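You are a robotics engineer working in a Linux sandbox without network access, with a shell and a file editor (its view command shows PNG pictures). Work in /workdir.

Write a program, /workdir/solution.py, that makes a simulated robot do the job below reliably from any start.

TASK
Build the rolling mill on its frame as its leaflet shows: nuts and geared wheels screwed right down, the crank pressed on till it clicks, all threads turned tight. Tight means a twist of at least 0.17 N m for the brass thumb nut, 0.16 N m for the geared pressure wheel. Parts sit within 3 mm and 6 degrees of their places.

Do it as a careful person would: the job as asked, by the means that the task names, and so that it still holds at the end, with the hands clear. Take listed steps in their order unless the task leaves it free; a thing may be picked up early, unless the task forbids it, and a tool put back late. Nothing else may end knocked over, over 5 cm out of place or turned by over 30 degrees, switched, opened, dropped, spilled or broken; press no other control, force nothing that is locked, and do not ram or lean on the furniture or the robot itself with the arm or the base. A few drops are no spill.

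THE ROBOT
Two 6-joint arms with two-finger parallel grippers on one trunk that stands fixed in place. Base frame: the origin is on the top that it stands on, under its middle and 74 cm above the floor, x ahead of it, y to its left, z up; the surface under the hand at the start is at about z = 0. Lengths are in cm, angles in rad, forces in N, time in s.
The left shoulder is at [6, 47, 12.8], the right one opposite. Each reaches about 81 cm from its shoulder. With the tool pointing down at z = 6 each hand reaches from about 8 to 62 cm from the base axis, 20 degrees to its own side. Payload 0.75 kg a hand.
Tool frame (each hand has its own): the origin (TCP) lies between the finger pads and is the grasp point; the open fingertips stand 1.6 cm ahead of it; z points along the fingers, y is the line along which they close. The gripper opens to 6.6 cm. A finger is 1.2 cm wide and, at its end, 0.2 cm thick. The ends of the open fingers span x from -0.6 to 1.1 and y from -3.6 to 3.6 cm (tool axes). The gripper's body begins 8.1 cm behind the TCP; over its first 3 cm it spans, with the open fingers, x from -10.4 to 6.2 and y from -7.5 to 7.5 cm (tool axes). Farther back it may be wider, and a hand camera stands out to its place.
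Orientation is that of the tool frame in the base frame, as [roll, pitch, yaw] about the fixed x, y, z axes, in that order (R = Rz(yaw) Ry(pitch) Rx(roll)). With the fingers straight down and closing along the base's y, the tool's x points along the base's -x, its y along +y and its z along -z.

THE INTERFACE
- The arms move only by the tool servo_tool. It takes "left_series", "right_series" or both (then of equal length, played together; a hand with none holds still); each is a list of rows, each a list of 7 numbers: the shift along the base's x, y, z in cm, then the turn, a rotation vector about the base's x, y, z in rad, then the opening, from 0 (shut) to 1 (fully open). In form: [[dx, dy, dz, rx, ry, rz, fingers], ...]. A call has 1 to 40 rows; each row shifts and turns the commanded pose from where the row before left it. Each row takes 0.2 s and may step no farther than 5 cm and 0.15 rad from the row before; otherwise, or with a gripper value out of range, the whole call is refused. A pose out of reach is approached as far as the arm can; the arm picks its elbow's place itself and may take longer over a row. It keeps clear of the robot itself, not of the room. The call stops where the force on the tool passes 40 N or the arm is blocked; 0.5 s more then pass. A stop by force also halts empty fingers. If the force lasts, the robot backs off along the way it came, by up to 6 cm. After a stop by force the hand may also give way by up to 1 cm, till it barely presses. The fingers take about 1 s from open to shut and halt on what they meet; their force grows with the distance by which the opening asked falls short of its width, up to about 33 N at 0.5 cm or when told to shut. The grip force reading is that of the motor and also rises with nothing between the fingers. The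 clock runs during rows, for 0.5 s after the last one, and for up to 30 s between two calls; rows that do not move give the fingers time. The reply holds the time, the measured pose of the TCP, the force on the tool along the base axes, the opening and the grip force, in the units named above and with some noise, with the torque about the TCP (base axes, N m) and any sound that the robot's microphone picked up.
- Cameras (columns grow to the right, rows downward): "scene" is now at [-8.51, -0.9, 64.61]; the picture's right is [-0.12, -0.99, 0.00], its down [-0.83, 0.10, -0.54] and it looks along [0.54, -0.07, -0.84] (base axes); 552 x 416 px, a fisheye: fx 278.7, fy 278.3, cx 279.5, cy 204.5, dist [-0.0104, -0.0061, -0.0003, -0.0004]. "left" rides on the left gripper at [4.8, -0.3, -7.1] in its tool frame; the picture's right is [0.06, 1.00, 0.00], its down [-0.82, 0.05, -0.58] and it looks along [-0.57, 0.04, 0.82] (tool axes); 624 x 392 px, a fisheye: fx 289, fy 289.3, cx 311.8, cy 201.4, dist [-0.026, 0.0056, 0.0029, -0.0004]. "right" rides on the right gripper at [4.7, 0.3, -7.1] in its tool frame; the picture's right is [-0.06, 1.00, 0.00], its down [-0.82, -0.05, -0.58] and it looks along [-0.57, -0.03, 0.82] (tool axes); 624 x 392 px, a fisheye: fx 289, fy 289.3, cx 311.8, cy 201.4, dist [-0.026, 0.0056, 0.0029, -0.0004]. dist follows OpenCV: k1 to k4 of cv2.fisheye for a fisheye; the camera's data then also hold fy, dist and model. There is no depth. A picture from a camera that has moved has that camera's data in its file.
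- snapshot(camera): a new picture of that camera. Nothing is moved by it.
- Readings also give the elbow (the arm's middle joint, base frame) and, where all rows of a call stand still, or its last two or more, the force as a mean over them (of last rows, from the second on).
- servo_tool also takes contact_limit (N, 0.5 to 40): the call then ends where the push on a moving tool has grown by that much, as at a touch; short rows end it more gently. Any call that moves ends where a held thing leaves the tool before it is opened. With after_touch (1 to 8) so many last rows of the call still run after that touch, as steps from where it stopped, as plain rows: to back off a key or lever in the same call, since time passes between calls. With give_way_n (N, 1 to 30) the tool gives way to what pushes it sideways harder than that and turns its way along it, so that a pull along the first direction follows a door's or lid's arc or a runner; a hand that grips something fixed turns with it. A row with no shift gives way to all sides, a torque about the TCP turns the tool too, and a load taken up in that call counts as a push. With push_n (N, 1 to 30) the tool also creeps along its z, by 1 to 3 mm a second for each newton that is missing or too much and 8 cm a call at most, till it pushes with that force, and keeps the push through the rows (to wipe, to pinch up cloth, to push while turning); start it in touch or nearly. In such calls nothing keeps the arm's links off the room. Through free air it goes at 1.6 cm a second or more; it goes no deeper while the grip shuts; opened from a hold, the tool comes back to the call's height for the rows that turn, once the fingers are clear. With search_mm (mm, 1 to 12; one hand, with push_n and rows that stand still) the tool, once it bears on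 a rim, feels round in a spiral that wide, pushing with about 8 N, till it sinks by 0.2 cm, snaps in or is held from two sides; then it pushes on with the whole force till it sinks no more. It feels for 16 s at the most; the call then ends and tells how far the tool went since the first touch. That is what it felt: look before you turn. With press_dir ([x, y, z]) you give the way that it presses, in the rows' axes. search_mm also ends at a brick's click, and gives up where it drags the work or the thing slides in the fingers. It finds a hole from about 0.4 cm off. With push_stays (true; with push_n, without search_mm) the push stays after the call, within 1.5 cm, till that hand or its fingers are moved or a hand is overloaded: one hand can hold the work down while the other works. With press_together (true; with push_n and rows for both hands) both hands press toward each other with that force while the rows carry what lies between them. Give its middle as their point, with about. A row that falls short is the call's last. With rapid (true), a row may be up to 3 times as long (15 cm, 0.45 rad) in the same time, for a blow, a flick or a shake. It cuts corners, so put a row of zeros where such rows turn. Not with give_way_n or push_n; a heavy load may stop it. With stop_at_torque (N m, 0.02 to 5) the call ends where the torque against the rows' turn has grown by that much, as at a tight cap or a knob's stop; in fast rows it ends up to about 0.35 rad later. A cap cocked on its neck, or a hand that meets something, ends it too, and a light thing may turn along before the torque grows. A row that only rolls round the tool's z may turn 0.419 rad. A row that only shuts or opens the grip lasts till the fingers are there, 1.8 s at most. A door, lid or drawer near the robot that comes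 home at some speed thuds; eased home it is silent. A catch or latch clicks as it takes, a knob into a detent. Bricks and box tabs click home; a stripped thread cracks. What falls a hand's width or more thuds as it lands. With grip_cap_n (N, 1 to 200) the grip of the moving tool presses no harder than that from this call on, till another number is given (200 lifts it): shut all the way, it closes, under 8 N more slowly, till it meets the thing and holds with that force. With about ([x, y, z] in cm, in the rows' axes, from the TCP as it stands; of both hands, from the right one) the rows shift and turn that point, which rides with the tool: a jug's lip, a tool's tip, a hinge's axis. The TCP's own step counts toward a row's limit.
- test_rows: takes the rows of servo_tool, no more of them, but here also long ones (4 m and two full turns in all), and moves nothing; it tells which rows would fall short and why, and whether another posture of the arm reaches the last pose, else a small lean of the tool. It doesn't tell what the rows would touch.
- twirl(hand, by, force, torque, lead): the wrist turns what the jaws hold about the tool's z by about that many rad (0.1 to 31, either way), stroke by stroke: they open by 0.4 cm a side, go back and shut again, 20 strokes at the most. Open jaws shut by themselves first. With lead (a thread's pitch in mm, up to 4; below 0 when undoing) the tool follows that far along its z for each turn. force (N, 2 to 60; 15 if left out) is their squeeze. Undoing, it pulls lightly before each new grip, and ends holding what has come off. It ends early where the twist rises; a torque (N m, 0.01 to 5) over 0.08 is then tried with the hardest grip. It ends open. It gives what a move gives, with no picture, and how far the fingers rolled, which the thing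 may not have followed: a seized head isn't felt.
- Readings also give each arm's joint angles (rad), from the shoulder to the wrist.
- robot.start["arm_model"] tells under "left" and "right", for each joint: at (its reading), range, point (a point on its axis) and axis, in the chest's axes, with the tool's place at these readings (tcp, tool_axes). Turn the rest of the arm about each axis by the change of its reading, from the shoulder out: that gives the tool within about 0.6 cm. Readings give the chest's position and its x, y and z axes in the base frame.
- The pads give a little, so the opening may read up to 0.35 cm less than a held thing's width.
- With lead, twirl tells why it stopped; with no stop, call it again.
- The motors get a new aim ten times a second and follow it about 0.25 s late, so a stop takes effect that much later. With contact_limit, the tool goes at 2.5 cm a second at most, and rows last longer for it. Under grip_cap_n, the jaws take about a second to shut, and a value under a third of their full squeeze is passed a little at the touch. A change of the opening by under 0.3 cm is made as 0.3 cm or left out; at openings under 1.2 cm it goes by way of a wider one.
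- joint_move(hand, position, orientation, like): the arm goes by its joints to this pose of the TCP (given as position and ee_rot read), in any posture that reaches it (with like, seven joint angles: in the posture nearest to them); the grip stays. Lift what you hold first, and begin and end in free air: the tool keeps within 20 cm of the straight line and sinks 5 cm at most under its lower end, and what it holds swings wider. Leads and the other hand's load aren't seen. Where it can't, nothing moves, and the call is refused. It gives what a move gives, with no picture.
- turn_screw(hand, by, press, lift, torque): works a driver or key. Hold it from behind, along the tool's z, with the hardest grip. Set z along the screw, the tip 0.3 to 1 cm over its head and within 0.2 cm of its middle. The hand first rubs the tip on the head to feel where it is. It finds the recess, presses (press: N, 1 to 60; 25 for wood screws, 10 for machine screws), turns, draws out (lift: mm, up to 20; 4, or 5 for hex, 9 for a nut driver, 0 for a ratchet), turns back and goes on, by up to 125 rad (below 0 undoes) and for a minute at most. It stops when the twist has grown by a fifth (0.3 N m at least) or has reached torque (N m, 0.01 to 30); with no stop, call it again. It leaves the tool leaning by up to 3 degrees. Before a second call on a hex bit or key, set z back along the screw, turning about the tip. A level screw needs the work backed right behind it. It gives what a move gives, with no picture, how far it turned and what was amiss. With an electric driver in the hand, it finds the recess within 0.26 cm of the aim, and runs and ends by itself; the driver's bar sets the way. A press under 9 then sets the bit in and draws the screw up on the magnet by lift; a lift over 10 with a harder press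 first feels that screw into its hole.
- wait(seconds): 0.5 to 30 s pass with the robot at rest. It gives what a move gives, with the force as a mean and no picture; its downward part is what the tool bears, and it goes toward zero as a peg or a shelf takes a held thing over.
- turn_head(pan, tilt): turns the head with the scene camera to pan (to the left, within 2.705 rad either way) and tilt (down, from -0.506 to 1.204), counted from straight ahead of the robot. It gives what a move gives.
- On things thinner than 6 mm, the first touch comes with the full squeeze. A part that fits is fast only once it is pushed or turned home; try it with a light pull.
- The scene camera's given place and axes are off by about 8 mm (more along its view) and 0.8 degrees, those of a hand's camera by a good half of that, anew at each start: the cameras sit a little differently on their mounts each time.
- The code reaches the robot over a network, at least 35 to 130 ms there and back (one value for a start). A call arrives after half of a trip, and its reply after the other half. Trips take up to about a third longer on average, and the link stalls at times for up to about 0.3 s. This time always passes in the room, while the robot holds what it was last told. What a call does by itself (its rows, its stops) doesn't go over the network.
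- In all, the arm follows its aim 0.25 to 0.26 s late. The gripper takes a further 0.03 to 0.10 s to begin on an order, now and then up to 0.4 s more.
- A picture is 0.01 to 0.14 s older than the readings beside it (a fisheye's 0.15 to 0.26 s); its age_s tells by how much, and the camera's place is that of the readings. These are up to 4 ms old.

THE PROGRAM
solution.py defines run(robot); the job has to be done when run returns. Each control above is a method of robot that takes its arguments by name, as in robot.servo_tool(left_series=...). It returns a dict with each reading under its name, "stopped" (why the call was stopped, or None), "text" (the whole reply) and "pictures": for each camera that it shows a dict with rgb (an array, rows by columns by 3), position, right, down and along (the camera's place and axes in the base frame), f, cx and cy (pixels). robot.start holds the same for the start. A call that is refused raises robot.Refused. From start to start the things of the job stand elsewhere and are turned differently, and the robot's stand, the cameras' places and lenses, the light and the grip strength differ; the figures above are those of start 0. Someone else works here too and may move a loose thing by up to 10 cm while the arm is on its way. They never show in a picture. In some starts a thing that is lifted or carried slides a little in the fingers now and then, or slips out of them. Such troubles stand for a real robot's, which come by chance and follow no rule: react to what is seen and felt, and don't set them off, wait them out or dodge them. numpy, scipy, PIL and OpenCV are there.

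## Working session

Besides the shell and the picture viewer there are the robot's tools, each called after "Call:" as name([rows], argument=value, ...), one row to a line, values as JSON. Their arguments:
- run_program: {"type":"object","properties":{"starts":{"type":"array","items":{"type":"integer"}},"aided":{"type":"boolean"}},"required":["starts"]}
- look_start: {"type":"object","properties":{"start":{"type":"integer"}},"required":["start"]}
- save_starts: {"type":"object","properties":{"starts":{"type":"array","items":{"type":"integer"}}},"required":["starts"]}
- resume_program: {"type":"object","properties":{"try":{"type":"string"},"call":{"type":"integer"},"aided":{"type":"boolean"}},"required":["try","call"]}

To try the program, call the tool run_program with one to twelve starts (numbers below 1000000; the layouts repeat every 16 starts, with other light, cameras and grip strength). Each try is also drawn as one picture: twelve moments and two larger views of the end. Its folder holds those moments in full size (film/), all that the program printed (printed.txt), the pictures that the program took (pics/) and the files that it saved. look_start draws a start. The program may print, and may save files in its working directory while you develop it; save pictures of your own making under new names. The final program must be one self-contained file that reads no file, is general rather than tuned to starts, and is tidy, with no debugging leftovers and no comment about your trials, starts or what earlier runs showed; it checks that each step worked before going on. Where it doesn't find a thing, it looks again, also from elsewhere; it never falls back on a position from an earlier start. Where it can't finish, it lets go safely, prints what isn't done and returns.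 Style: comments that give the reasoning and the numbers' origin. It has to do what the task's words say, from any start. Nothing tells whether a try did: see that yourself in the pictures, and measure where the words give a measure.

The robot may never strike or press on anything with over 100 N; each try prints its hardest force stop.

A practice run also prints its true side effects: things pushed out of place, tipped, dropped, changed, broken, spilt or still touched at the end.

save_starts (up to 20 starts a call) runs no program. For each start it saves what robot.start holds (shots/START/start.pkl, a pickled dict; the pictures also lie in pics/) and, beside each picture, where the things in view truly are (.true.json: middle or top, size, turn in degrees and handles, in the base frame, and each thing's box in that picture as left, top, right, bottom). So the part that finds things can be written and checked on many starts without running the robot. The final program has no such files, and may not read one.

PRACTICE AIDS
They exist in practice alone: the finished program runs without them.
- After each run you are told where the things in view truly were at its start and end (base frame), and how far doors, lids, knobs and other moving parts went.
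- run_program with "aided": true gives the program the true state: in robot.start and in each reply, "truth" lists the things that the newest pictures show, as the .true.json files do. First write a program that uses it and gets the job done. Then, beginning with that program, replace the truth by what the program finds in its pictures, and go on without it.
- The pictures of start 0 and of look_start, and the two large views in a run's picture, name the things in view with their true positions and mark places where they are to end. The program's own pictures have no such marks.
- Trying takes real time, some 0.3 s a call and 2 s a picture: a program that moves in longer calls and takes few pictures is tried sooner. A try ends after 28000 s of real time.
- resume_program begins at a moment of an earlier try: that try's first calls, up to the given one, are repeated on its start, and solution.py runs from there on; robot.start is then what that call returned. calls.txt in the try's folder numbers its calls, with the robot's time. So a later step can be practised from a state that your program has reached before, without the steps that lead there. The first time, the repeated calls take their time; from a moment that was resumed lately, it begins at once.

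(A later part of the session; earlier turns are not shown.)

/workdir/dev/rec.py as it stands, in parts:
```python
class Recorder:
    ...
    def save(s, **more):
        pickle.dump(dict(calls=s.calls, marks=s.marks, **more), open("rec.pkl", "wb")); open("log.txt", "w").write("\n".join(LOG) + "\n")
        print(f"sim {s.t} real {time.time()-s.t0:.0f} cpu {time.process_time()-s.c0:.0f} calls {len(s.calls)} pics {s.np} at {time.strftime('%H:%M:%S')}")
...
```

```bash
cd /workdir/dev; sed -n 1,62p src/f_cell.py; sed -n 150,320p src/f_cell.py
```

```text
from e_arm import *  # DEV
# ------------------------------------------------------------------------------------------------
# The workplace: what lies where, and how an arm gets about in it.
# ------------------------------------------------------------------------------------------------
# What is looked for: how many there are, at what height they stand, and the least quality of a fit
# that counts as a find (about half of a perfect view's).  Plain, bright things are looked for last,
# when the places of all others can be left out.
KIT = {"guard": (1, 0, 0.25), "tee": (1, 2.78, 0.25), "bridge": (1, 0, 0.22), "crank": (1, 0, 0.2),
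       "rolls": (1, 0, 0.13), "holder": (1, 0, 0.27), "shoe": (2, 0, 0.2), "spacer": (2, 0, 0.2),
       "saddle": (2, 0, 0.2), "nut": (2, 0, 0.27), "wheel": (2, 0.2, 0.15), "guide": (1, 0, 0.2)}

# Room that the hands keep out of: the leaflet, which leans back behind the mat, and the next job
# along the bench, with its stepped rack, its own leaflet and the small things in front of it.
LEAFLET = (Shape([box(0, 9, -21.5, 21, 0, 31, "white")], gap=3), shift(20.3) @ turn(EY, 31))
PRINT = (LEAFLET[0], shift(-1.5) @ LEAFLET[1])      # left out of searches, for it pictures the parts
KEEP_OUT = [(LEAFLET[0].prisms, LEAFLET[1]),
            ([box(-5.5, 5, -52, -41.5, 0, 9, None), box(5, 12, -52, -41.5, 0, 14, None),
              box(11.5, 15.3, -50, -42, 0, 22, None), box(19, 45, -90, -45, 0, 28, None),
              box(-16, 5, -60, -35, 0, 4, None)], np.eye(4))]
UNKNOWN = [([box(-99, 99, -99, 99, -99, STUD_TOP, None)], np.eye(4))]     # nothing loose is taller
ROBOT_FEET = ([rod(6.5, 0, 8, None, -2, 0), rod(5, 0, 70, None, -3.5, 0)]
              + [rod(10, 0, 9, None, 6, s * 47) for s in SIGNS])

# The left hand's first pictures (the right hand's are mirrored): the point looked at, the bearing of
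# the look, the fingers' lean out of the vertical, and the distance.  The close ones are for the frame.
SURVEY = [((-3, 24, 0), -90, 5, 38), ((-15, 12, 0), -125, 5, 37), ((0, 0, 8), -100, 15, 26), ((0, 0, 8), -55, 38, 30),
          ((5, 10, 0), -15, 12, 38), ((14, 22, 0), -65, 0, 37), ((12, 2, 0), -100, 5, 38)]
VIEW_CHANGES = sorted(itertools.product((0, 10, -10, 20, 30, 40), (0, 20, -20, 45, -45, 80, -80), (1, 1.15, 1.35, 1.7)),
                      key=lambda c: (c[0] / 15) ** 2 + (c[1] / 35) ** 2 + (c[2] - 1) ** 2 * 25)
HOLD_DOUBT = doubt(0.2, 0.08, 0.2, 1.5, 5, 1.5)
SLIP_DOUBTS = doubt(0.5, 0.03, 0.7, 0.5, 3, 0.5), doubt(0.3, 0.03, 0.3, 0.5, 12, 0.5)      # sliding, pivoting
LEAST_QUALITY = {piece: least for kind, (_, _, least) in KIT.items()
                 for piece in (IN_CRADLE if kind == "rolls" else [kind])}
LYING_DOUBT = doubt(0.5, 0.5, 0.2, 0.4, 0.4, 5)
TRAVEL_GAP = 2.2        # the soft arm may be a good centimetre off its path; one more to spare


class Thing:
    """Something on the bench at X (None: not known). In a hand, `hold` is its pose in the tool's axes."""

    def __init__(self, kind, X=None):
        self.kind, self.shape, self.X, self.hold, self.fitted = kind, SHAPES[kind], X, None, False
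        self.arm, self.grasp, self.clearness, self.missed_at, self.failed = None, None, 0.0, [], []

    @property
    def middle(self):
        return apply(self.X, self.shape.middle)

    def lose(self):
        self.missed_at.append(self.middle)
        self.X = None


class Cell:
    def __init__(self, robot):
        self.robot, self.arms = robot, [Arm(robot, side) for side in ("left", "right")]
        self.base = inv(self.see_frame())
        for arm in self.arms:
            arm.base = arm.told_base = self.base
        self.things = [Thing("frame", np.eye(4))] + [Thing(kind) for kind in IN_CRADLE] + [
            Thing(kind) for kind, (count, _, _) in KIT.items() for _ in range(count) if kind != "rolls"]
        self.parked = set()
        if arm not in self.parked:
            self.go(arm, self.rest_posture(arm), more)
            self.parked.add(arm)

    # ---- looking ----

    def look(self, arm):
        """A new picture from a hand, placed by the frame where enough of that shows."""
        view, thing = arm.picture(), arm.held
        if thing:
            self.see_held(arm, view)
            view.screens.append((thing.shape, inv(arm.mount) @ thing.hold))
        before = arm.mount
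        view = arm.place_by_frame(view, self.placed(self.things[0], thing)) or view.placed(arm.tool() @ arm.mount)
        if thing:
            thing.hold = arm.mount @ inv(before) @ thing.hold
            thing.X = arm.tool() @ thing.hold
        SEEN.append((len(self.robot.calls) - 1, view.T, arm.mount, arm.width, [(t.kind, t.X) for t in self.things]))  # DEV
        return view

    def see_held(self, arm, view):
        """Measures how a thing sits in the fingers. The pads leave it free to slide and to pivot."""
        thing, tool = arm.held, arm.tool()
        X, pads, others = tool @ thing.hold, tool @ shift(PAD_X, 0, 1), self.placed(thing)
        fit = Fit([view], thing.shape, X, HOLD_DOUBT, others, pads, reach=14)
        if fit.edges < max(0.3, 0.8 * thing.clearness):
            masked = [(view, view.open_pixels(others, within=11))]
            guesses = [guess for cover in SLIP_DOUBTS for guess in seek(masked, thing.kind, X, cover, pads, 4)[::8]]
            fits = [Fit([view], thing.shape, guess, HOLD_DOUBT, others, pads, reach=9) for guess in guesses]
            log("  held alternatives", fit.edges, *(f.edges for f in fits))  # DEV
            fit = max([fit] + [f for f in fits if f.evidence > 1.1 * fit.evidence], key=lambda f: f.evidence)
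        log("held", thing.kind, fit.edges, fit.colour, fit.count, untwist(inv(pads) @ fit.X @ inv(X) @ pads) * DEG)  # DEV
        thing.hold, thing.clearness = inv(tool) @ fit.X, fit.edges

    def aim(self, arm, target, bearing, lean, distance, more=()):
        """Brings a hand's camera to look at a point, as nearly in that way as it can; False if not."""
        room = self.room(arm.held, more=more)
        for more_lean, aside, farther in VIEW_CHANGES:
            R = turn(EZ, bearing + aside) @ turn(EY, -lean - more_lean) @ DOWN
            # The point is put 15 degrees off the picture's middle, away from the fingers.
            q = arm.joints(pose(target - apply(R @ arm.mount, distance * farther * vec(0, -0.26, 0.97))) @ R)
            if q is not None and arm.gaps(room, q)[0] > TRAVEL_GAP + 0.3:
                self.go(arm, q, more)
                return True
        return False

    def free_spots(self, but=()):
        """The spots on the bench, in front of the leaflet, where a loose thing could stand."""
        spots = grid(-38, 34, -42, 46, 0.6)
        on_bench = ((apply(inv(self.base), spots)[:, 0] > -8)
                    & (spots[:, 0] < np.where(np.abs(spots[:, 1]) < 21, 20, 34)))
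        return spots[on_bench & (self.room(*but).gaps(spots + 0.9 * EZ) > 0.85)]

    def survey(self):
        """Pictures from all round with each hand, to calibrate the arms and to find the parts."""
        views = []
        for arm in self.arms[::-1]:
            own = []
            for (x, y, z), bearing, lean, distance in SURVEY:
                if self.aim(arm, vec(x, y * arm.sign, z), bearing * arm.sign, lean, distance, UNKNOWN):
                    own.append(arm.picture())
            views += self.calibrate(arm, own)
        self.find_parts(views)
        for x, y in itertools.product((-22, 14), (26, 0, -26)):
            arm = self.arms[int(y + inv(self.base)[1, 3] < 0)]
            if any(t.X is None for t in self.things) and self.aim(arm, vec(x, y, 0), -60 * arm.sign, -10, 33, UNKNOWN):
                views.append(self.look(arm))
                self.find_parts(views)

    @staticmethod
    def calibrate(arm, views):
        arm.white = set_white(views)
        arm.place_by_fingers(views)
        for view in sorted(views, key=lambda v: norm(v.T[:3, 3])):
            arm.place_by_frame(view, ())
        views = [arm.place_by_frame(view, ()) or view.placed(arm.tool(view.q) @ arm.mount) for view in views]
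        if len(arm.sightings) < 4:
            raise Trouble(f"the {arm.side} camera can't make out the frame")
        arm.white = set_white(views)
        return views

    def find_parts(self, views):
        """Looks in the views for each thing whose place is not known, standing as it was laid out."""
        masked = [(view, view.open_pixels([(SHAPES["frame"], np.eye(4)), PRINT])) for view in views]
        for tries, (kind, (_, height, least)) in itertools.product((9, 50), KIT.items()):
            pieces = IN_CRADLE if kind == "rolls" else {kind: np.eye(4)}
            if all(t.X is not None for t in self.things if t.kind in pieces):
                continue
            holder = [t for t in self.things if t.kind == "holder" and height > 0]
            guesses = search(masked, kind, shift(z=height), self.free_spots(holder), tries)[:3 + tries // 9]
            cover = doubt(0.5, 0.5, 0.3 if kind == "wheel" else 0.1, 0.2, 0.2, 5)
            fits = [Fit([view for view, _ in near], SHAPES[kind], X, cover, self.placed()) for _, X, near in guesses]
            log("find", kind, *(f"{g[0]:.2f}/{f.quality:.2f}({f.X[0, 3]:.0f},{f.X[1, 3]:.0f})" for g, f in zip(guesses, fits)))  # DEV
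            for fit in sorted(fits, key=lambda f: -f.quality):
                twice = any(norm(t.X[:2, 3] - fit.X[:2, 3]) < 2.2
                            for t in self.things if t.kind == kind and t.X is not None)
                for piece, X in pieces.items():
                    missing = [t for t in self.things if t.kind == piece and t.X is None]
                    if missing and fit.quality > least and not twice:
                        missing[0].X = fit.X @ X

    def find_again(self, thing, likely=()):
        """Looks for a thing that was moved or has fallen: round where it was last, then all over.

        `likely` are poses to try besides those in which it can lie on something level."""
        last = thing.missed_at[-1] * (1, 1, 0.3) if thing.missed_at else np.zeros(3)
        inward, views = math.degrees(math.atan2(-last[1], -last[0])), []
        rounds = [(16, [(last, inward + aside, 28) for aside in (0, 70, -70)]),
                  (26, [(last + apply(turn(EZ, a), -13 * EX), a, 26) for a in range(0, 360, 72)]),
                  (99, [(vec(x, y, 0), math.copysign(60, -y), 33) for y in (-30, -10, 10, 30) for x in (-20, -2, 16)])]
        for within, looks in rounds:
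            for target, bearing, distance in looks:
                for arm in sorted(self.arms, key=lambda arm: norm(apply(arm.base, SHOULDER[arm.side]) - target)):
                    arm.opening = FULL_OPENING
                    if self.aim(arm, target, bearing, -5, distance, UNKNOWN):
                        view = self.look(arm)
                        views.append((view, view.open_pixels([PRINT])))
                        break
            # What it stood in may have been moved with it.
            for stand in self.things:
                if stand.kind in ("cradle", "holder") and stand.X is not None and norm(stand.middle - last) < 10:
                    fit = self.best_fit(views, stand, stand.middle, 12, [stand.X])
                    stand.X = fit.X if fit else stand.X
            log("LOST", thing.kind, len(self.robot.calls), within)  # DEV
            LOST.append((self.things.index(thing), [s[0] for s in SEEN[-len(views):]], last, within, likely, dump_state(self)))  # DEV
            fit = self.best_fit(views, thing, last, within, likely)
            if fit:
                thing.X = fit.X
                return
        raise Missing(f"the {thing.kind} is nowhere to be seen")

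    def best_fit(self, views, thing, middle, within, likely):
        """A thing's best fit in any way of lying, on the bench or on other things; None if it is poor."""
        kind, room, others = thing.kind, self.room(thing), self.placed(thing)
        spots = grid(-40, 34, -46, 50, 0.6)
        spots = spots[np.linalg.norm((spots - middle)[:, :2], axis=1) < within]
        tops, things = spots.copy(), Room([(shape.prisms, X) for shape, X in others])
        for z in np.arange(0.3, 21, 0.5):
            tops[things.gaps(spots + z * EZ) < 0, 2] = z + 0.25
        spots = np.vstack([spots[tops[:, 2] < (3.2 if kind == "wheel" else 0.1)], tops[tops[:, 2] > 0]])
        guesses = sorted((guess for rest in RESTS[kind] for guess in search(views, kind, rest, spots, 6 + within // 4)),
                         key=lambda guess: -guess[0])
        fits = []
        for _, X, near in guesses[:6] + [(0, X, nearest_views(views, X[:3, 3], 3)) for X in likely]:
            pictures, about = [view for view, _ in near], X @ pose(thing.shape.middle)
            if near:
                # It may also lean on something. That has to fit better, as it has more freedom.
                cover = doubt(0.3, 0.3, 0.3, 12, 0.1 if "roll" in kind else 12, 12)
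                fits += [(1, Fit(pictures, thing.shape, X, LYING_DOUBT, others)),
                         (0.87, Fit(pictures, thing.shape, seek(near[:3], kind, X, cover, about, 2)[0],
                                    cover / 4, others, about))]
        log("  fits", *(f"{w * f.quality:.2f}({f.X[0, 3]:.0f},{f.X[1, 3]:.0f},{f.X[2, 3]:.0f} t{tilt_of(f.X):.0f} n{f.count:.0f})" for w, f in sorted(fits, key=lambda p: -p[0] * p[1].quality)[:5]))  # DEV

        def trust(fit):
            """Less where little of it shows or a close look has missed it; nothing inside other things."""
            buried = room.gaps(apply(fit.X, thing.shape.skin - 0.3 * thing.shape.skin_normal)) < -0.1
            misses = sum(norm(apply(fit.X, thing.shape.middle) - place) < 2 for place in thing.missed_at)
            return min(fit.count / 130, 1) * 0.85 ** misses * (buried.mean() < 0.3)

        found = {fit: share * fit.evidence for weight, fit in fits
                 if (share := weight * trust(fit)) * fit.quality > LEAST_QUALITY[kind]}
        return max(found, key=found.get, default=None)
```

```bash
cd /workdir/runs/032_start109; python - <<'E'
from PIL import Image
import glob
fs=sorted(glob.glob('pics/*.png'))[-24:]
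W=Image.new('RGB',(416*4,261*6))
from PIL import ImageDraw
for i,f in enumerate(fs):
    im=Image.open(f).resize((416,261)); ImageDraw.Draw(im).text((2,2),f[5:],fill=(255,0,0)); W.paste(im,((i%4)*416,(i//4)*261))
W.save('/workdir/dev/m109.png')
E
```

```text
(no output)
```

View /workdir/dev/m109.png

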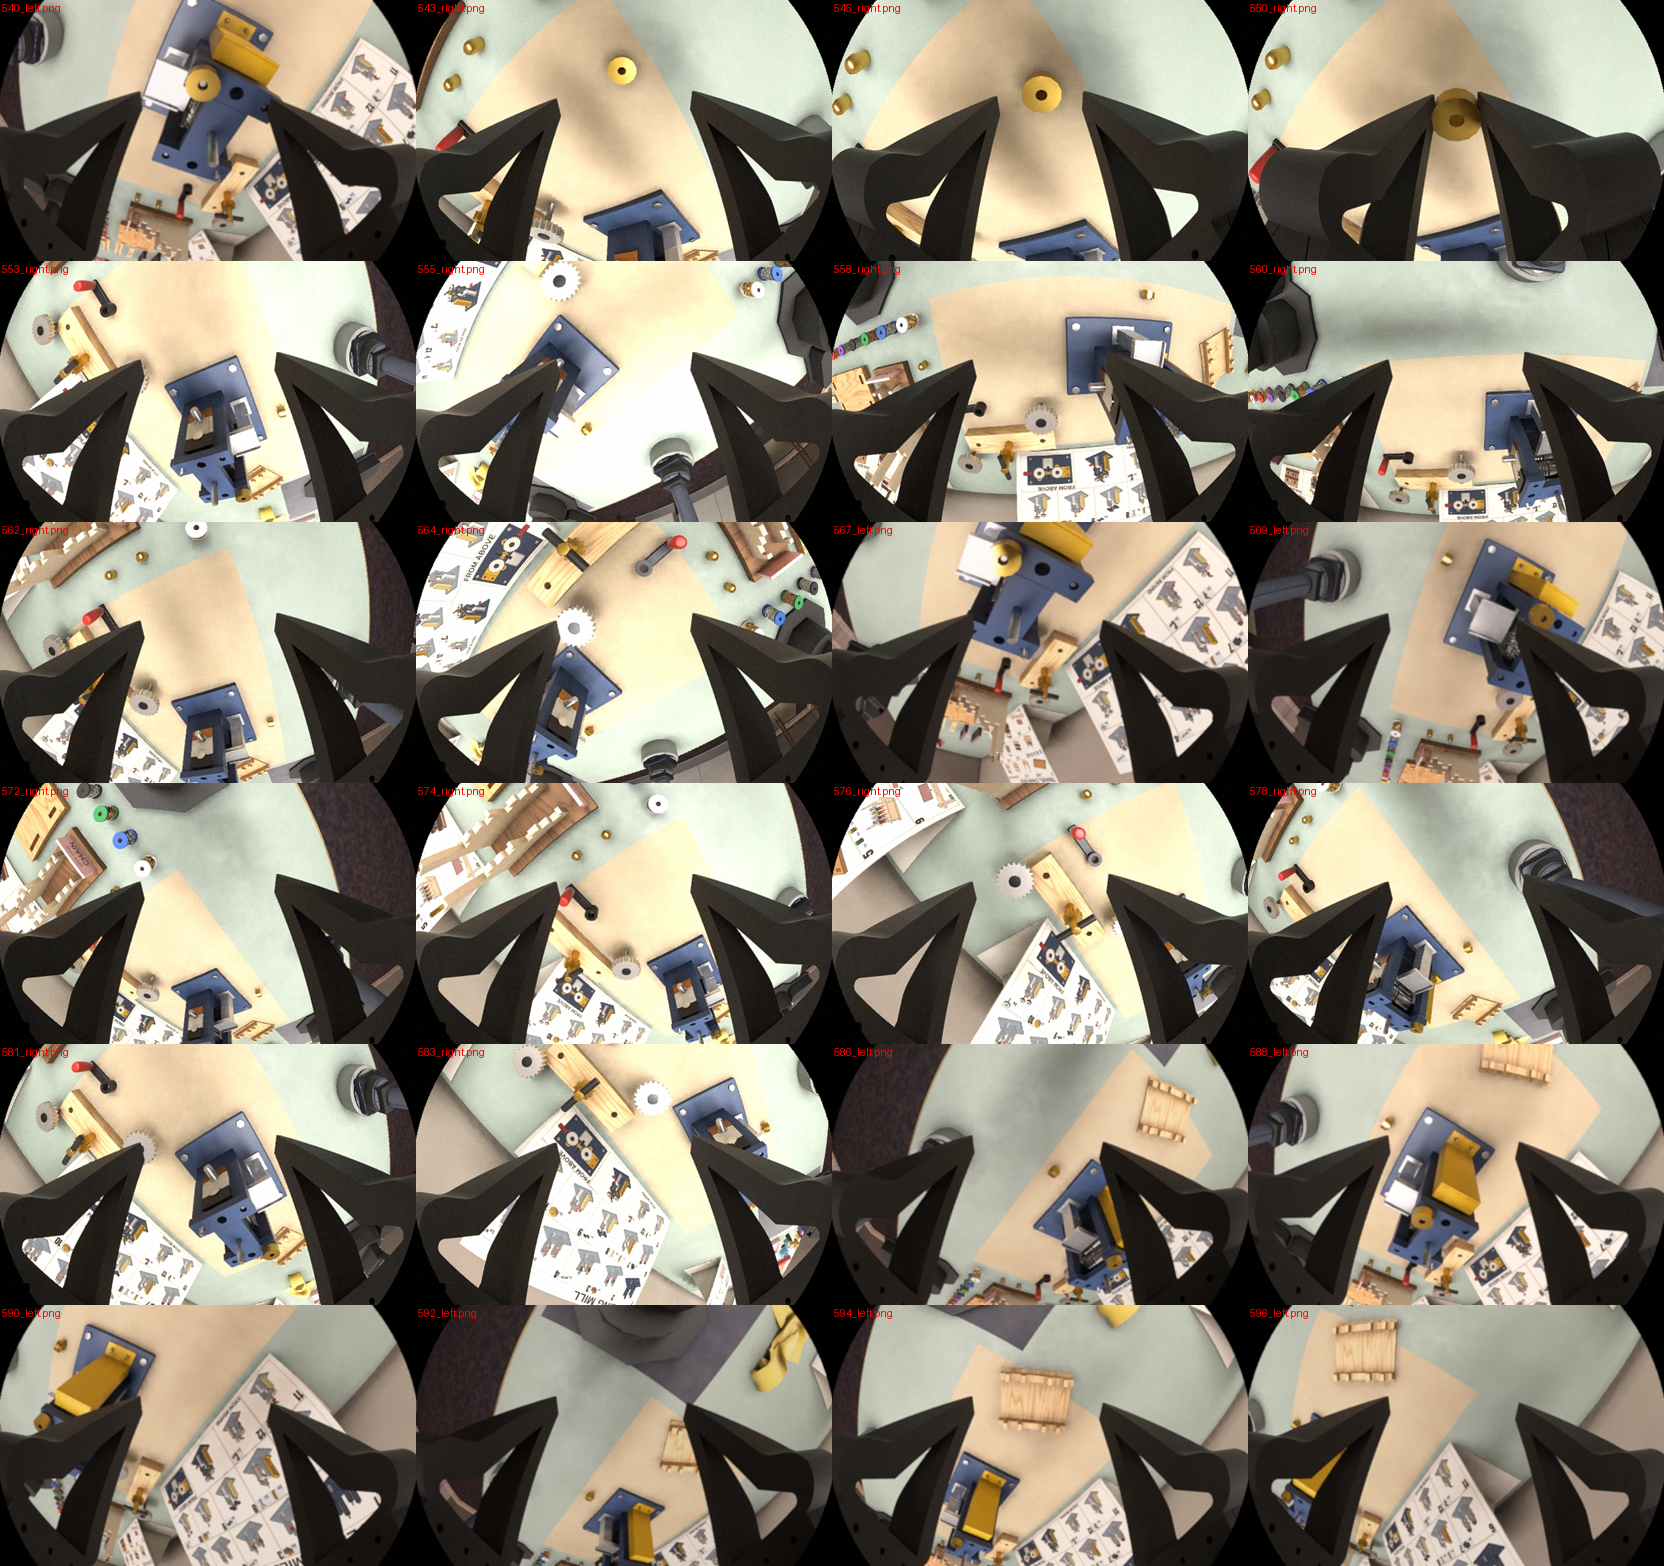

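```bash
cd /workdir/dev; cat src/d_fit.py
```

```text
from c_models import *  # DEV
# ------------------------------------------------------------------------------------------------
# Seeing: a coarse search by outline and colour, then a fit of the shape's edges to the picture.
# ------------------------------------------------------------------------------------------------
# The range of each paint in log brightness, log red/green and log green/blue, all taken against the
# colour of the mill's mat in the same camera, which cancels exposure and colour cast (9: no limit).
PAINTS = {
    "black": ((-9, -0.7), (-0.15, 0.03), (-0.19, 0.05)),
    "blue": ((-9, 0.15), (-9, -0.17), (-9, -0.3)),
    "brass": ((-0.9, 9), (-0.04, 0.28), (0.18, 9)),
    "yellow": ((-1.0, 9), (0.03, 0.27), (0.5, 9)),
    "bronze": ((-1.0, 0.3), (0.16, 0.55), (0.17, 0.75)),
    "red": ((-1.2, 9), (0.45, 9), (-0.22, 0.2)),
    "steel": ((-0.8, 9), (-0.12, 0.02), (-0.19, -0.05)),
    "white": ((-0.45, 9), (-0.11, -0.02), (-0.17, -0.03)),
    "wood": ((-0.8, 9), (0.04, 0.2), (0.07, 0.3)),
}
PAINT_BLUR = (0.3, 0.045, 0.07)    # how fast the likeness fades outside those ranges
PAINT_INDEX = {name: i for i, name in enumerate(PAINTS)}
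DIRECTIONS = 8                     # edge directions told apart in the search


def bench_colour(rgb):
    """A first guess at the mat's colour: a little warmer than the picture's lighter pixels."""
    p = rgb[::4, ::4].reshape(-1, 3).astype(float)
    p = p[p.min(1) > 0.3 * np.percentile(p.min(1), 90)]
    lo, hi = np.percentile(p.sum(1), [40, 90])
    return p[(p.sum(1) >= lo) & (p.sum(1) <= hi)].mean(0) * (1.05, 1, 0.96)


def sample(image, uv):
    uv = np.asarray(uv, np.float32)
    return cv2.remap(image, uv[..., 0], uv[..., 1], cv2.INTER_LINEAR, borderMode=cv2.BORDER_REPLICATE)


class View(Camera):
    """A picture made ready for matching. `screens` are (shape, pose in the camera's axes) in the way."""

    def __init__(self, picture, white):
        super().__init__(picture)
        self.soft = cv2.GaussianBlur(self.rgb.astype(np.float32), (0, 0), 0.6)
        self.white, self.screens, self.maps = white, [], {}

    def placed(self, T):
        other = copy.copy(self)
        other.T = T
        return other

    def inside(self, uv):
        """Which pixels lie in the picture and in the lens's image circle."""
        return ((uv > 3).all(-1) & (uv < (self.w - 4, self.h - 4)).all(-1)
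                & (np.linalg.norm(uv - self.c, axis=-1) < 0.49 * self.w))

    def shows(self, pts, others=()):
        seen = self.inside(self.project(pts))
        screens = [(shape, self.T @ X) for shape, X in self.screens]
        if seen.any():
            seen[seen] = ~hidden_by([*screens, *others], pts[seen], self.T[:3, 3])
        return seen

    def open_pixels(self, others=(), within=100):
        """A quarter-size mask of the pixels that look past the fingers and `others` to the bench."""
        uv = np.dstack(np.meshgrid(np.arange(2, self.w + 2, 4), np.arange(2, self.h + 2, 4)))
        rays = self.rays(uv.reshape(-1, 2)) @ self.T[:3, :3].T
        far = np.minimum((self.T[2, 3] - 1.3) / np.maximum(-rays[:, 2], 1e-3), within)
        return self.shows(self.T[:3, 3] + rays * far[:, None], others).reshape(uv.shape[:2])

    def paint_maps(self):
        """For each paint, how like it each pixel is (0 to 255)."""
        if "paint" not in self.maps:
            c = np.log(self.soft / self.white.astype(np.float32) + np.float32(0.04))
            traits = (c.max(2), c[..., 0] - c[..., 1], c[..., 1] - c[..., 2])
            self.maps["paint"] = np.array([
                255 * np.exp(-0.5 * sum(((x - np.clip(x, *span)) / blur) ** 2
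                                        for x, span, blur in zip(traits, spans, PAINT_BLUR)))
                for spans in PAINTS.values()]).astype(np.uint8)
            for name in ("brass", "bronze", "steel", "white"):      # glare hides a bright paint's hue
                layer = self.maps["paint"][PAINT_INDEX[name]]
                layer[(self.soft[..., 0] > 245) & (traits[0] > 0.2) & (layer < 180)] = 180
        return self.maps["paint"]

    def edge_maps(self, slack):
        """For each direction, how clearly an edge of it passes within `slack` pixels (0 to 255)."""
        if slack not in self.maps:
            gx, gy = (cv2.Sobel(self.soft, cv2.CV_32F, a, 1 - a) / 8 for a in (1, 0))
            xx, xy, yy = (gx * gx).sum(2), (gx * gy).sum(2), (gy * gy).sum(2)
            power = xx + yy + 1e-6
            clear = power / (power + (2.5 + 0.03 * self.soft.mean(2)) ** 2)
            disc = cv2.getStructuringElement(cv2.MORPH_ELLIPSE, (2 * slack + 1, 2 * slack + 1))
            maps = []
            for a in np.arange(DIRECTIONS) * math.pi / DIRECTIONS:
                c, s = math.cos(a), math.sin(a)
                m = 255 * clear * ((xx * s * s - 2 * xy * c * s + yy * c * c) / power) ** 5
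                maps.append(cv2.GaussianBlur(cv2.dilate(m, disc), (0, 0), 0.3 + 0.5 * slack))
            self.maps[slack] = np.array(maps).astype(np.uint8)
        return self.maps[slack]

    def detail_maps(self):
        """Where each paint shows. The bench may pass for a pale one, but it has no edges."""
        if "detail" not in self.maps:
            edges = np.minimum(cv2.blur(np.sort(self.edge_maps(2), 0)[-4], (7, 7)) / np.float32(90) + 0.15, 1)
            self.maps["detail"] = np.array([cv2.blur(m, (7, 7)) * (1 if name in ("yellow", "blue") else edges)
                                            for name, m in zip(PAINTS, self.paint_maps())], np.uint8)
        return self.maps["detail"]

    def look_up(self, maps, layer, uv):
        return maps[layer, np.clip(uv[..., 1] + 0.5, 0, self.h - 1).astype(int),
                    np.clip(uv[..., 0] + 0.5, 0, self.w - 1).astype(int)] / np.float32(255)


def direction_index(d):
    return np.round(np.arctan2(d[..., 1], d[..., 0]) * (DIRECTIONS / math.pi)).astype(int) % DIRECTIONS


@functools.lru_cache(maxsize=None)
def template(kind, bearing, rise, close):
    """A fixed number of edge and face points of a kind, as seen from a direction (in 15 deg steps)."""
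    shape, a, b = SHAPES[kind], math.radians(15 * bearing), math.radians(15 * rise + 7.5)
    eye = shape.middle + (shape.radius + (12 if close else 35)) * vec(
        math.cos(a) * math.cos(b), math.sin(a) * math.cos(b), math.sin(b))
    p, t, outline = shape.seen_edges(eye)
    # Points are drawn by the length that their edge has in the picture; creases show less surely.
    share = np.cumsum(np.linalg.norm(np.cross(t, unit(eye - shape.middle)), axis=1) * np.where(outline, 1, 0.4))
    i = np.searchsorted(share, spread(0, share[-1], share[-1] / 64))
    skin, paint = shape.seen_skin(eye)
    j = spread(0, len(skin), len(skin) / 32).astype(int)
    return np.vstack([p[i], p[i] + 0.05 * t[i], skin[j]]).astype(np.float32), [PAINT_INDEX[n] for n in paint[j]]


def match(view, kind, poses, slack, mask):
    """For many poses of a kind: how well each matches the picture (0 to 1) and how much of it shows."""
    C = (inv(view.T) @ poses).astype(np.float32)
    eye = -np.einsum("mji,mj->mi", C[:, :3, :3], C[:, :3, 3]) - SHAPES[kind].middle
    far = np.linalg.norm(eye, axis=1)
    keys = np.column_stack([np.round(np.degrees(np.arctan2(eye[:, 1], eye[:, 0])) / 15) % 24,
                            np.degrees(np.arcsin(0.999 * eye[:, 2] / far)) // 15, far < 22]).astype(int)
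    _, first, which = np.unique(keys @ (1, 48, 24), return_index=True, return_inverse=True)
    points, paints = (np.array(a)[which] for a in zip(*(template(kind, *k) for k in keys[first].tolist())))
    uv = view.to_pixels(points @ C[:, :3, :3].transpose(0, 2, 1) + C[:, None, :3, 3])
    cell = np.clip(uv / 4, 0, (mask.shape[1] - 1, mask.shape[0] - 1)).astype(int)
    seen = mask[cell[..., 1], cell[..., 0]]
    edge = view.look_up(view.edge_maps(slack), direction_index(uv[:, 64:128] - uv[:, :64]), uv[:, :64])
    paint = view.look_up(view.paint_maps(), paints, uv[:, 128:])
    edge = (edge * seen[:, :64]).sum(1) / (seen[:, :64].sum(1) + 1)
    paint = (paint * seen[:, 128:]).sum(1) / (seen[:, 128:].sum(1) + 1)
    return edge * (0.15 + 0.85 * paint), seen.mean(1)


def edge_pixels(view, X, p, t):
    """Where edge points of a shape at X fall in the picture, and the edge's normal there."""
    uv = view.project(apply(X, p))
    along = view.project(apply(X, p + 0.01 * t)) - uv
    along /= np.linalg.norm(along, axis=1, keepdims=True) + 1e-12
    return uv, np.column_stack([-along[:, 1], along[:, 0]])


def steps_across(view, uv, normal, reach):
    """The three strongest colour steps on a line across each edge point: offsets (px), strengths."""
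    s = np.arange(-reach - 1.5, reach + 1.6, 0.5)
    line = uv[:, None] + s[None, :, None] * normal[:, None]
    along = np.column_stack([normal[:, 1], -normal[:, 0]])[:, None]
    left, middle, right = (sample(view.soft, line + k * along) for k in (-1.2, 0, 1.2))
    colour = (left + middle + right) / 3
    slope = np.linalg.norm(colour[:, 4:] + colour[:, 3:-1] - colour[:, 1:-3] - colour[:, :-4], axis=2) / 3
    askew = np.linalg.norm(left - right, axis=2)[:, 3:-3] / 2.4
    a, b, c = slope[:, :-2], slope[:, 1:-1], slope[:, 2:]
    offset = s[3:-3] + 0.25 * (a - c) / np.minimum(a - 2 * b + c, -1e-6)
    # A step counts by its size against the grain, which grows with brightness, and only where it
    # runs along the edge.
    grain = 2.0 + 0.025 * colour[:, 3:-3].mean(2)
    strength = np.where((b > a) & (b >= c), b * b / (b * b + grain ** 2 + 6 * askew ** 2), 0)
    best = np.argsort(-strength, axis=1)[:, :3]
    strength = np.take_along_axis(strength, best, 1)
    return np.where(strength > 0, np.take_along_axis(offset, best, 1), 99), strength


def visible_edges(view, shape, X, others):
    """The edge points that show in a view, thinned out to about one in 2.5 pixels."""
    p, t, outline = shape.seen_edges(apply(inv(X), view.T[:3, 3]))
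    uv, normal = edge_pixels(view, X, p, t)
    i = np.unique((uv // 2.5).astype(int) @ (8, 80000) + direction_index(normal), return_index=True)[1]
    i = i[view.shows(apply(X, p[i]), others)]
    return p[i], t[i], outline[i]


class Fit:
    """A shape's pose X, fitted to its edges in some views, starting from a guess.

    `cover` is the guess's covariance in the axes of `about`, and `reach` how many pixels it may be
    off. `edges` is the share of the outline that was found, and `cover` then that of the result.
    """

    def __init__(self, views, shape, X, cover, others=(), about=None, reach=6):
        self.shape, self.views, self.others = shape, views, others
        self.about = about = pose(apply(X, shape.middle)) if about is None else about
        prior = np.linalg.inv(cover)
        back, guess = inv(about), X
        for width in [w for w in (14, 9, 6, 4, 2.5, 1.6) if w <= reach * 0.7] + [1.0, 0.8]:
            seen = [(view, *visible_edges(view, shape, X, others)) for view in views]
            lines = [self._scan(view, X, p, t, outline, 2 * width + 1) for view, p, t, outline in seen if len(p) > 3]
            for _ in range(4):
                H, g, found, self.count = np.zeros((6, 6)), np.zeros(6), 0.0, 0.0
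                for view, p, trust, uv0, normal, offsets, strengths in lines:
                    pw = apply(X, p)
                    uv = view.project(pw + 1e-3 * np.vstack([0 * EX, about[:3, :3].T])[:, None])
                    G = ((uv[1:] - uv[0]) * normal).sum(2).T / 1e-3
                    J = np.hstack([G, np.cross(apply(back, pw), G)])
                    left = offsets - ((uv[0] - uv0) * normal).sum(1, keepdims=True)
                    w = strengths / (1 + (left / width) ** 2) ** 2
                    r, w = left[np.arange(len(p)), w.argmax(1)], w.max(1) * trust
                    found, self.count = found + w.sum(), self.count + trust.sum()
                    w = w / max(width, 1.2) ** 2    # neighbouring points err together
                    H, g = H + J.T @ (J * w[:, None]), g + J.T @ (w * r)
                step = np.linalg.solve(H + prior, g - prior @ untwist(back @ X @ inv(guess) @ about))
                X = about @ twist(1.2 * step) @ back @ X
        self.X, self.cover, self.edges = X, np.linalg.inv(H + prior), found / (self.count + 5)
        self.guess, self.information, self.moved = guess, H, untwist(back @ X @ inv(guess) @ about)

    def camera_alone(self, eye, floor):
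        """For a fit about the eye: where the picture alone puts it in the shape's axes, and the weight."""
        information = self.information + np.linalg.inv(doubt(5, 5, 5, 10, 10, 10))
        moved = np.linalg.solve(information, np.linalg.solve(self.cover, self.moved))
        return inv(self.guess) @ eye @ inv(twist(moved)), np.linalg.inv(2 * np.linalg.inv(information) + floor)

    @staticmethod
    def _scan(view, X, p, t, outline, reach):
        uv, normal = edge_pixels(view, X, p, t)
        return (view, p, np.where(outline, 1.0, 0.5), uv, normal, *steps_across(view, uv, normal, reach))

    def colour(self):
        """The share of the shape's visible faces that have its paint."""
        found, count = 0.0, 1.0
        for view in self.views:
            p, paint = self.shape.seen_skin(apply(inv(self.X), view.T[:3, 3]))
            p = apply(self.X, p)
            seen = view.shows(p, self.others)
            layers = np.array([PAINT_INDEX[name] for name in paint[seen]], int)
            found += view.look_up(view.paint_maps(), layers, view.project(p[seen])).sum()
            count += seen.sum()
        return found / count

    @property
    def quality(self):
        return self.edges * (0.15 + 0.85 * self.colour)

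    @property
    def evidence(self):
        """For choosing among poses of one thing: a pose that shows few edges finds them too easily."""
        return self.quality * math.sqrt(self.count)


SCATTER = np.random.default_rng(0).normal(size=(1500, 6))
SCATTER[0] = 0


def match_all(views, kind, poses, slack):
    """How well poses match in (view, mask) pairs; a view counts by how much it shows."""
    scores, shown = np.array([match(view, kind, poses, slack, mask) for view, mask in views]).transpose(1, 0, 2)
    return (scores * shown ** 2).sum(0) / ((shown ** 2).sum(0) + 0.15) if len(views) > 1 else scores[0]


def seek(views, kind, X, cover, about, slack=3):
    """The best matching poses among many drawn round a guess, narrowed down in three rounds."""
    steps, root = np.zeros((1, 6)), np.linalg.cholesky(cover)
    for scale, count, reach in ((1.3, 1500, slack + 1), (0.35, 600, slack), (0.12, 300, 1)):
        steps = np.resize(steps, (count, 6)) + scale * SCATTER[:count]
        twists, poses = steps @ root.T, np.tile(np.eye(4), (count, 1, 1))
        poses[:, :3, 3], poses[:, :3, :3] = twists[:, :3], Rotation.from_rotvec(twists[:, 3:]).as_matrix()
        poses = about @ poses @ inv(about) @ X
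        best = np.argsort(0.002 * (steps ** 2).sum(1) - match_all(views, kind, poses, reach))[:15]
        steps = steps[best]
    return poses[best]


def upright_poses(spots, yaws, rest):
    """Every spot with every yaw, for a thing that rests there in the pose `rest`."""
    poses = np.tile(np.array([turn(EZ, yaw) @ rest for yaw in yaws]), (len(spots), 1, 1))
    poses[:, :3, 3] += np.repeat(spots, len(yaws), 0)
    return poses


def grid(x0, x1, y0, y1, step, z=0.0):
    return np.array(np.meshgrid(spread(x0, x1, step), spread(y0, y1, step), z)).reshape(3, -1).T


def best_apart(poses, scores, count, apart):
    """The best poses, no two of them nearer than `apart`."""
    scores, chosen = scores.copy(), []
    while len(chosen) < count and len(scores) and scores.max() > 0:
        i = int(scores.argmax())
        chosen.append((poses[i], float(scores[i])))
        scores[np.linalg.norm(poses[:, :3, 3] - poses[i, :3, 3], axis=1) < apart] = 0
    return chosen


def find_frame(view):
    """The frame in a picture of the whole bench: the one large blue thing. None if it isn't seen."""
    spots = grid(5, 65, -45, 45, 1.0)
    blue = cv2.blur(view.paint_maps()[PAINT_INDEX["blue"]], (25, 25))[None]
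    spots = spots[view.look_up(blue, 0, view.project(spots + 3 * EZ)) > 0.4]
    if not len(spots):
        return None
    poses = upright_poses(spots, range(0, 360, 6), np.eye(4))
    score, shown = match(view, "frame", poses, 2, view.open_pixels())
    fits = [Fit([view], SHAPES["frame"], X, doubt(2, 2, 1, 1, 1, 8))
            for X, _ in best_apart(poses, score * shown, 3, 1.5)]
    fit = max(fits, key=lambda f: f.quality)
    return fit if fit.edges > 0.32 else None


def set_white(views):
    """Gives the views of one camera the mat's true colour, taken all round the frame."""
    spots = grid(-14, 16, -25, 25, 2)
    seen = [(view, spots[view.shows(spots, [(SHAPES["frame"], np.eye(4))])]) for view in views]
    white = np.median(np.vstack([sample(view.soft, view.project(p)[None])[0] for view, p in seen if len(p)]), 0)
    for view in views:
        view.white, view.maps = white, {}
    return white


def nearest_views(views, point, count):
    """Of (view, mask) pairs, the nearest that show a point with some room round it."""
    chosen = []
    for view, mask in sorted(views, key=lambda pair: norm(pair[0].T[:3, 3] - point)):
        cell = np.clip(view.project(point + 1.5 * np.vstack([np.eye(3), -np.eye(3)])) / 4,
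                       0, vec(*mask.shape[::-1]) - 1)
        if mask[cell[:, 1].astype(int), cell[:, 0].astype(int)].mean() > 0.6:
            chosen.append((view, mask))
    return chosen[:count]


def search(views, kind, rest, spots, tries):
    """Likely poses, best first, of a kind that lies as in `rest`, at any turn, on one of the spots.

    `views` are (view, mask) pairs. Spots are picked where the kind's bulkiest piece shows in its
    paint from all sides, and the whole shape is then matched round each of them."""
    core = SHAPES[kind].core
    middle = apply(rest @ core.T, (core.lo + core.hi) / 2)
    rest, points = shift(*-middle[:2]) @ rest, spots + middle[2] * EZ
    total, count = np.zeros(len(spots)), np.zeros(len(spots))
    for view, mask in views:
        uv = view.project(points)
        cell = np.clip(uv / 4, 0, vec(*mask.shape[::-1]) - 1).astype(int)
        weight = mask[cell[:, 1], cell[:, 0]] * (40 / np.linalg.norm(points - view.T[:3, 3], axis=1).clip(25)) ** 3
        total += weight * view.look_up(view.detail_maps(), PAINT_INDEX[core.paint], uv)
        count += weight
    period, found = TURN_PERIOD.get(kind, 360) if tilt_of(rest) < 1 else 360, []
    large = SHAPES[kind].radius > 5
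    for X, _ in best_apart(upright_poses(spots, [0], np.eye(4)), total / (count + 0.3), tries, 3.0):
        near, (x, y, z), yaw = nearest_views(views, X[:3, 3] + middle[2] * EZ, 4), X[:3, 3], 0
        for span, step, yaws, slack in ((2.1 if large else 1.5, 0.6, np.arange(0, period, 12 if large else 15), 3),
                                        (0.5, 0.2, (-8, -4, 0, 4, 8), 1)):
            if near:
                yaws = yaw + np.array(yaws if period > 1 else [0])
                local = grid(x - span, x + span, y - span, y + span, step, z)
                poses = upright_poses(local, yaws, rest)
                scores = match_all(near[:3 if slack > 1 else 4], kind, poses, slack)
                best = int(scores.argmax())
                (x, y, z), yaw = local[best // len(yaws)], yaws[best % len(yaws)]
        if near:
            found.append((float(scores[best]), poses[best], near))
    found.sort(key=lambda f: -f[0])
    return [f for i, f in enumerate(found)
            if not any(norm(f[1][:3, 3] - g[1][:3, 3]) < 1 and angle_between(f[1], g[1]) < 20 for g in found[:i])]
```

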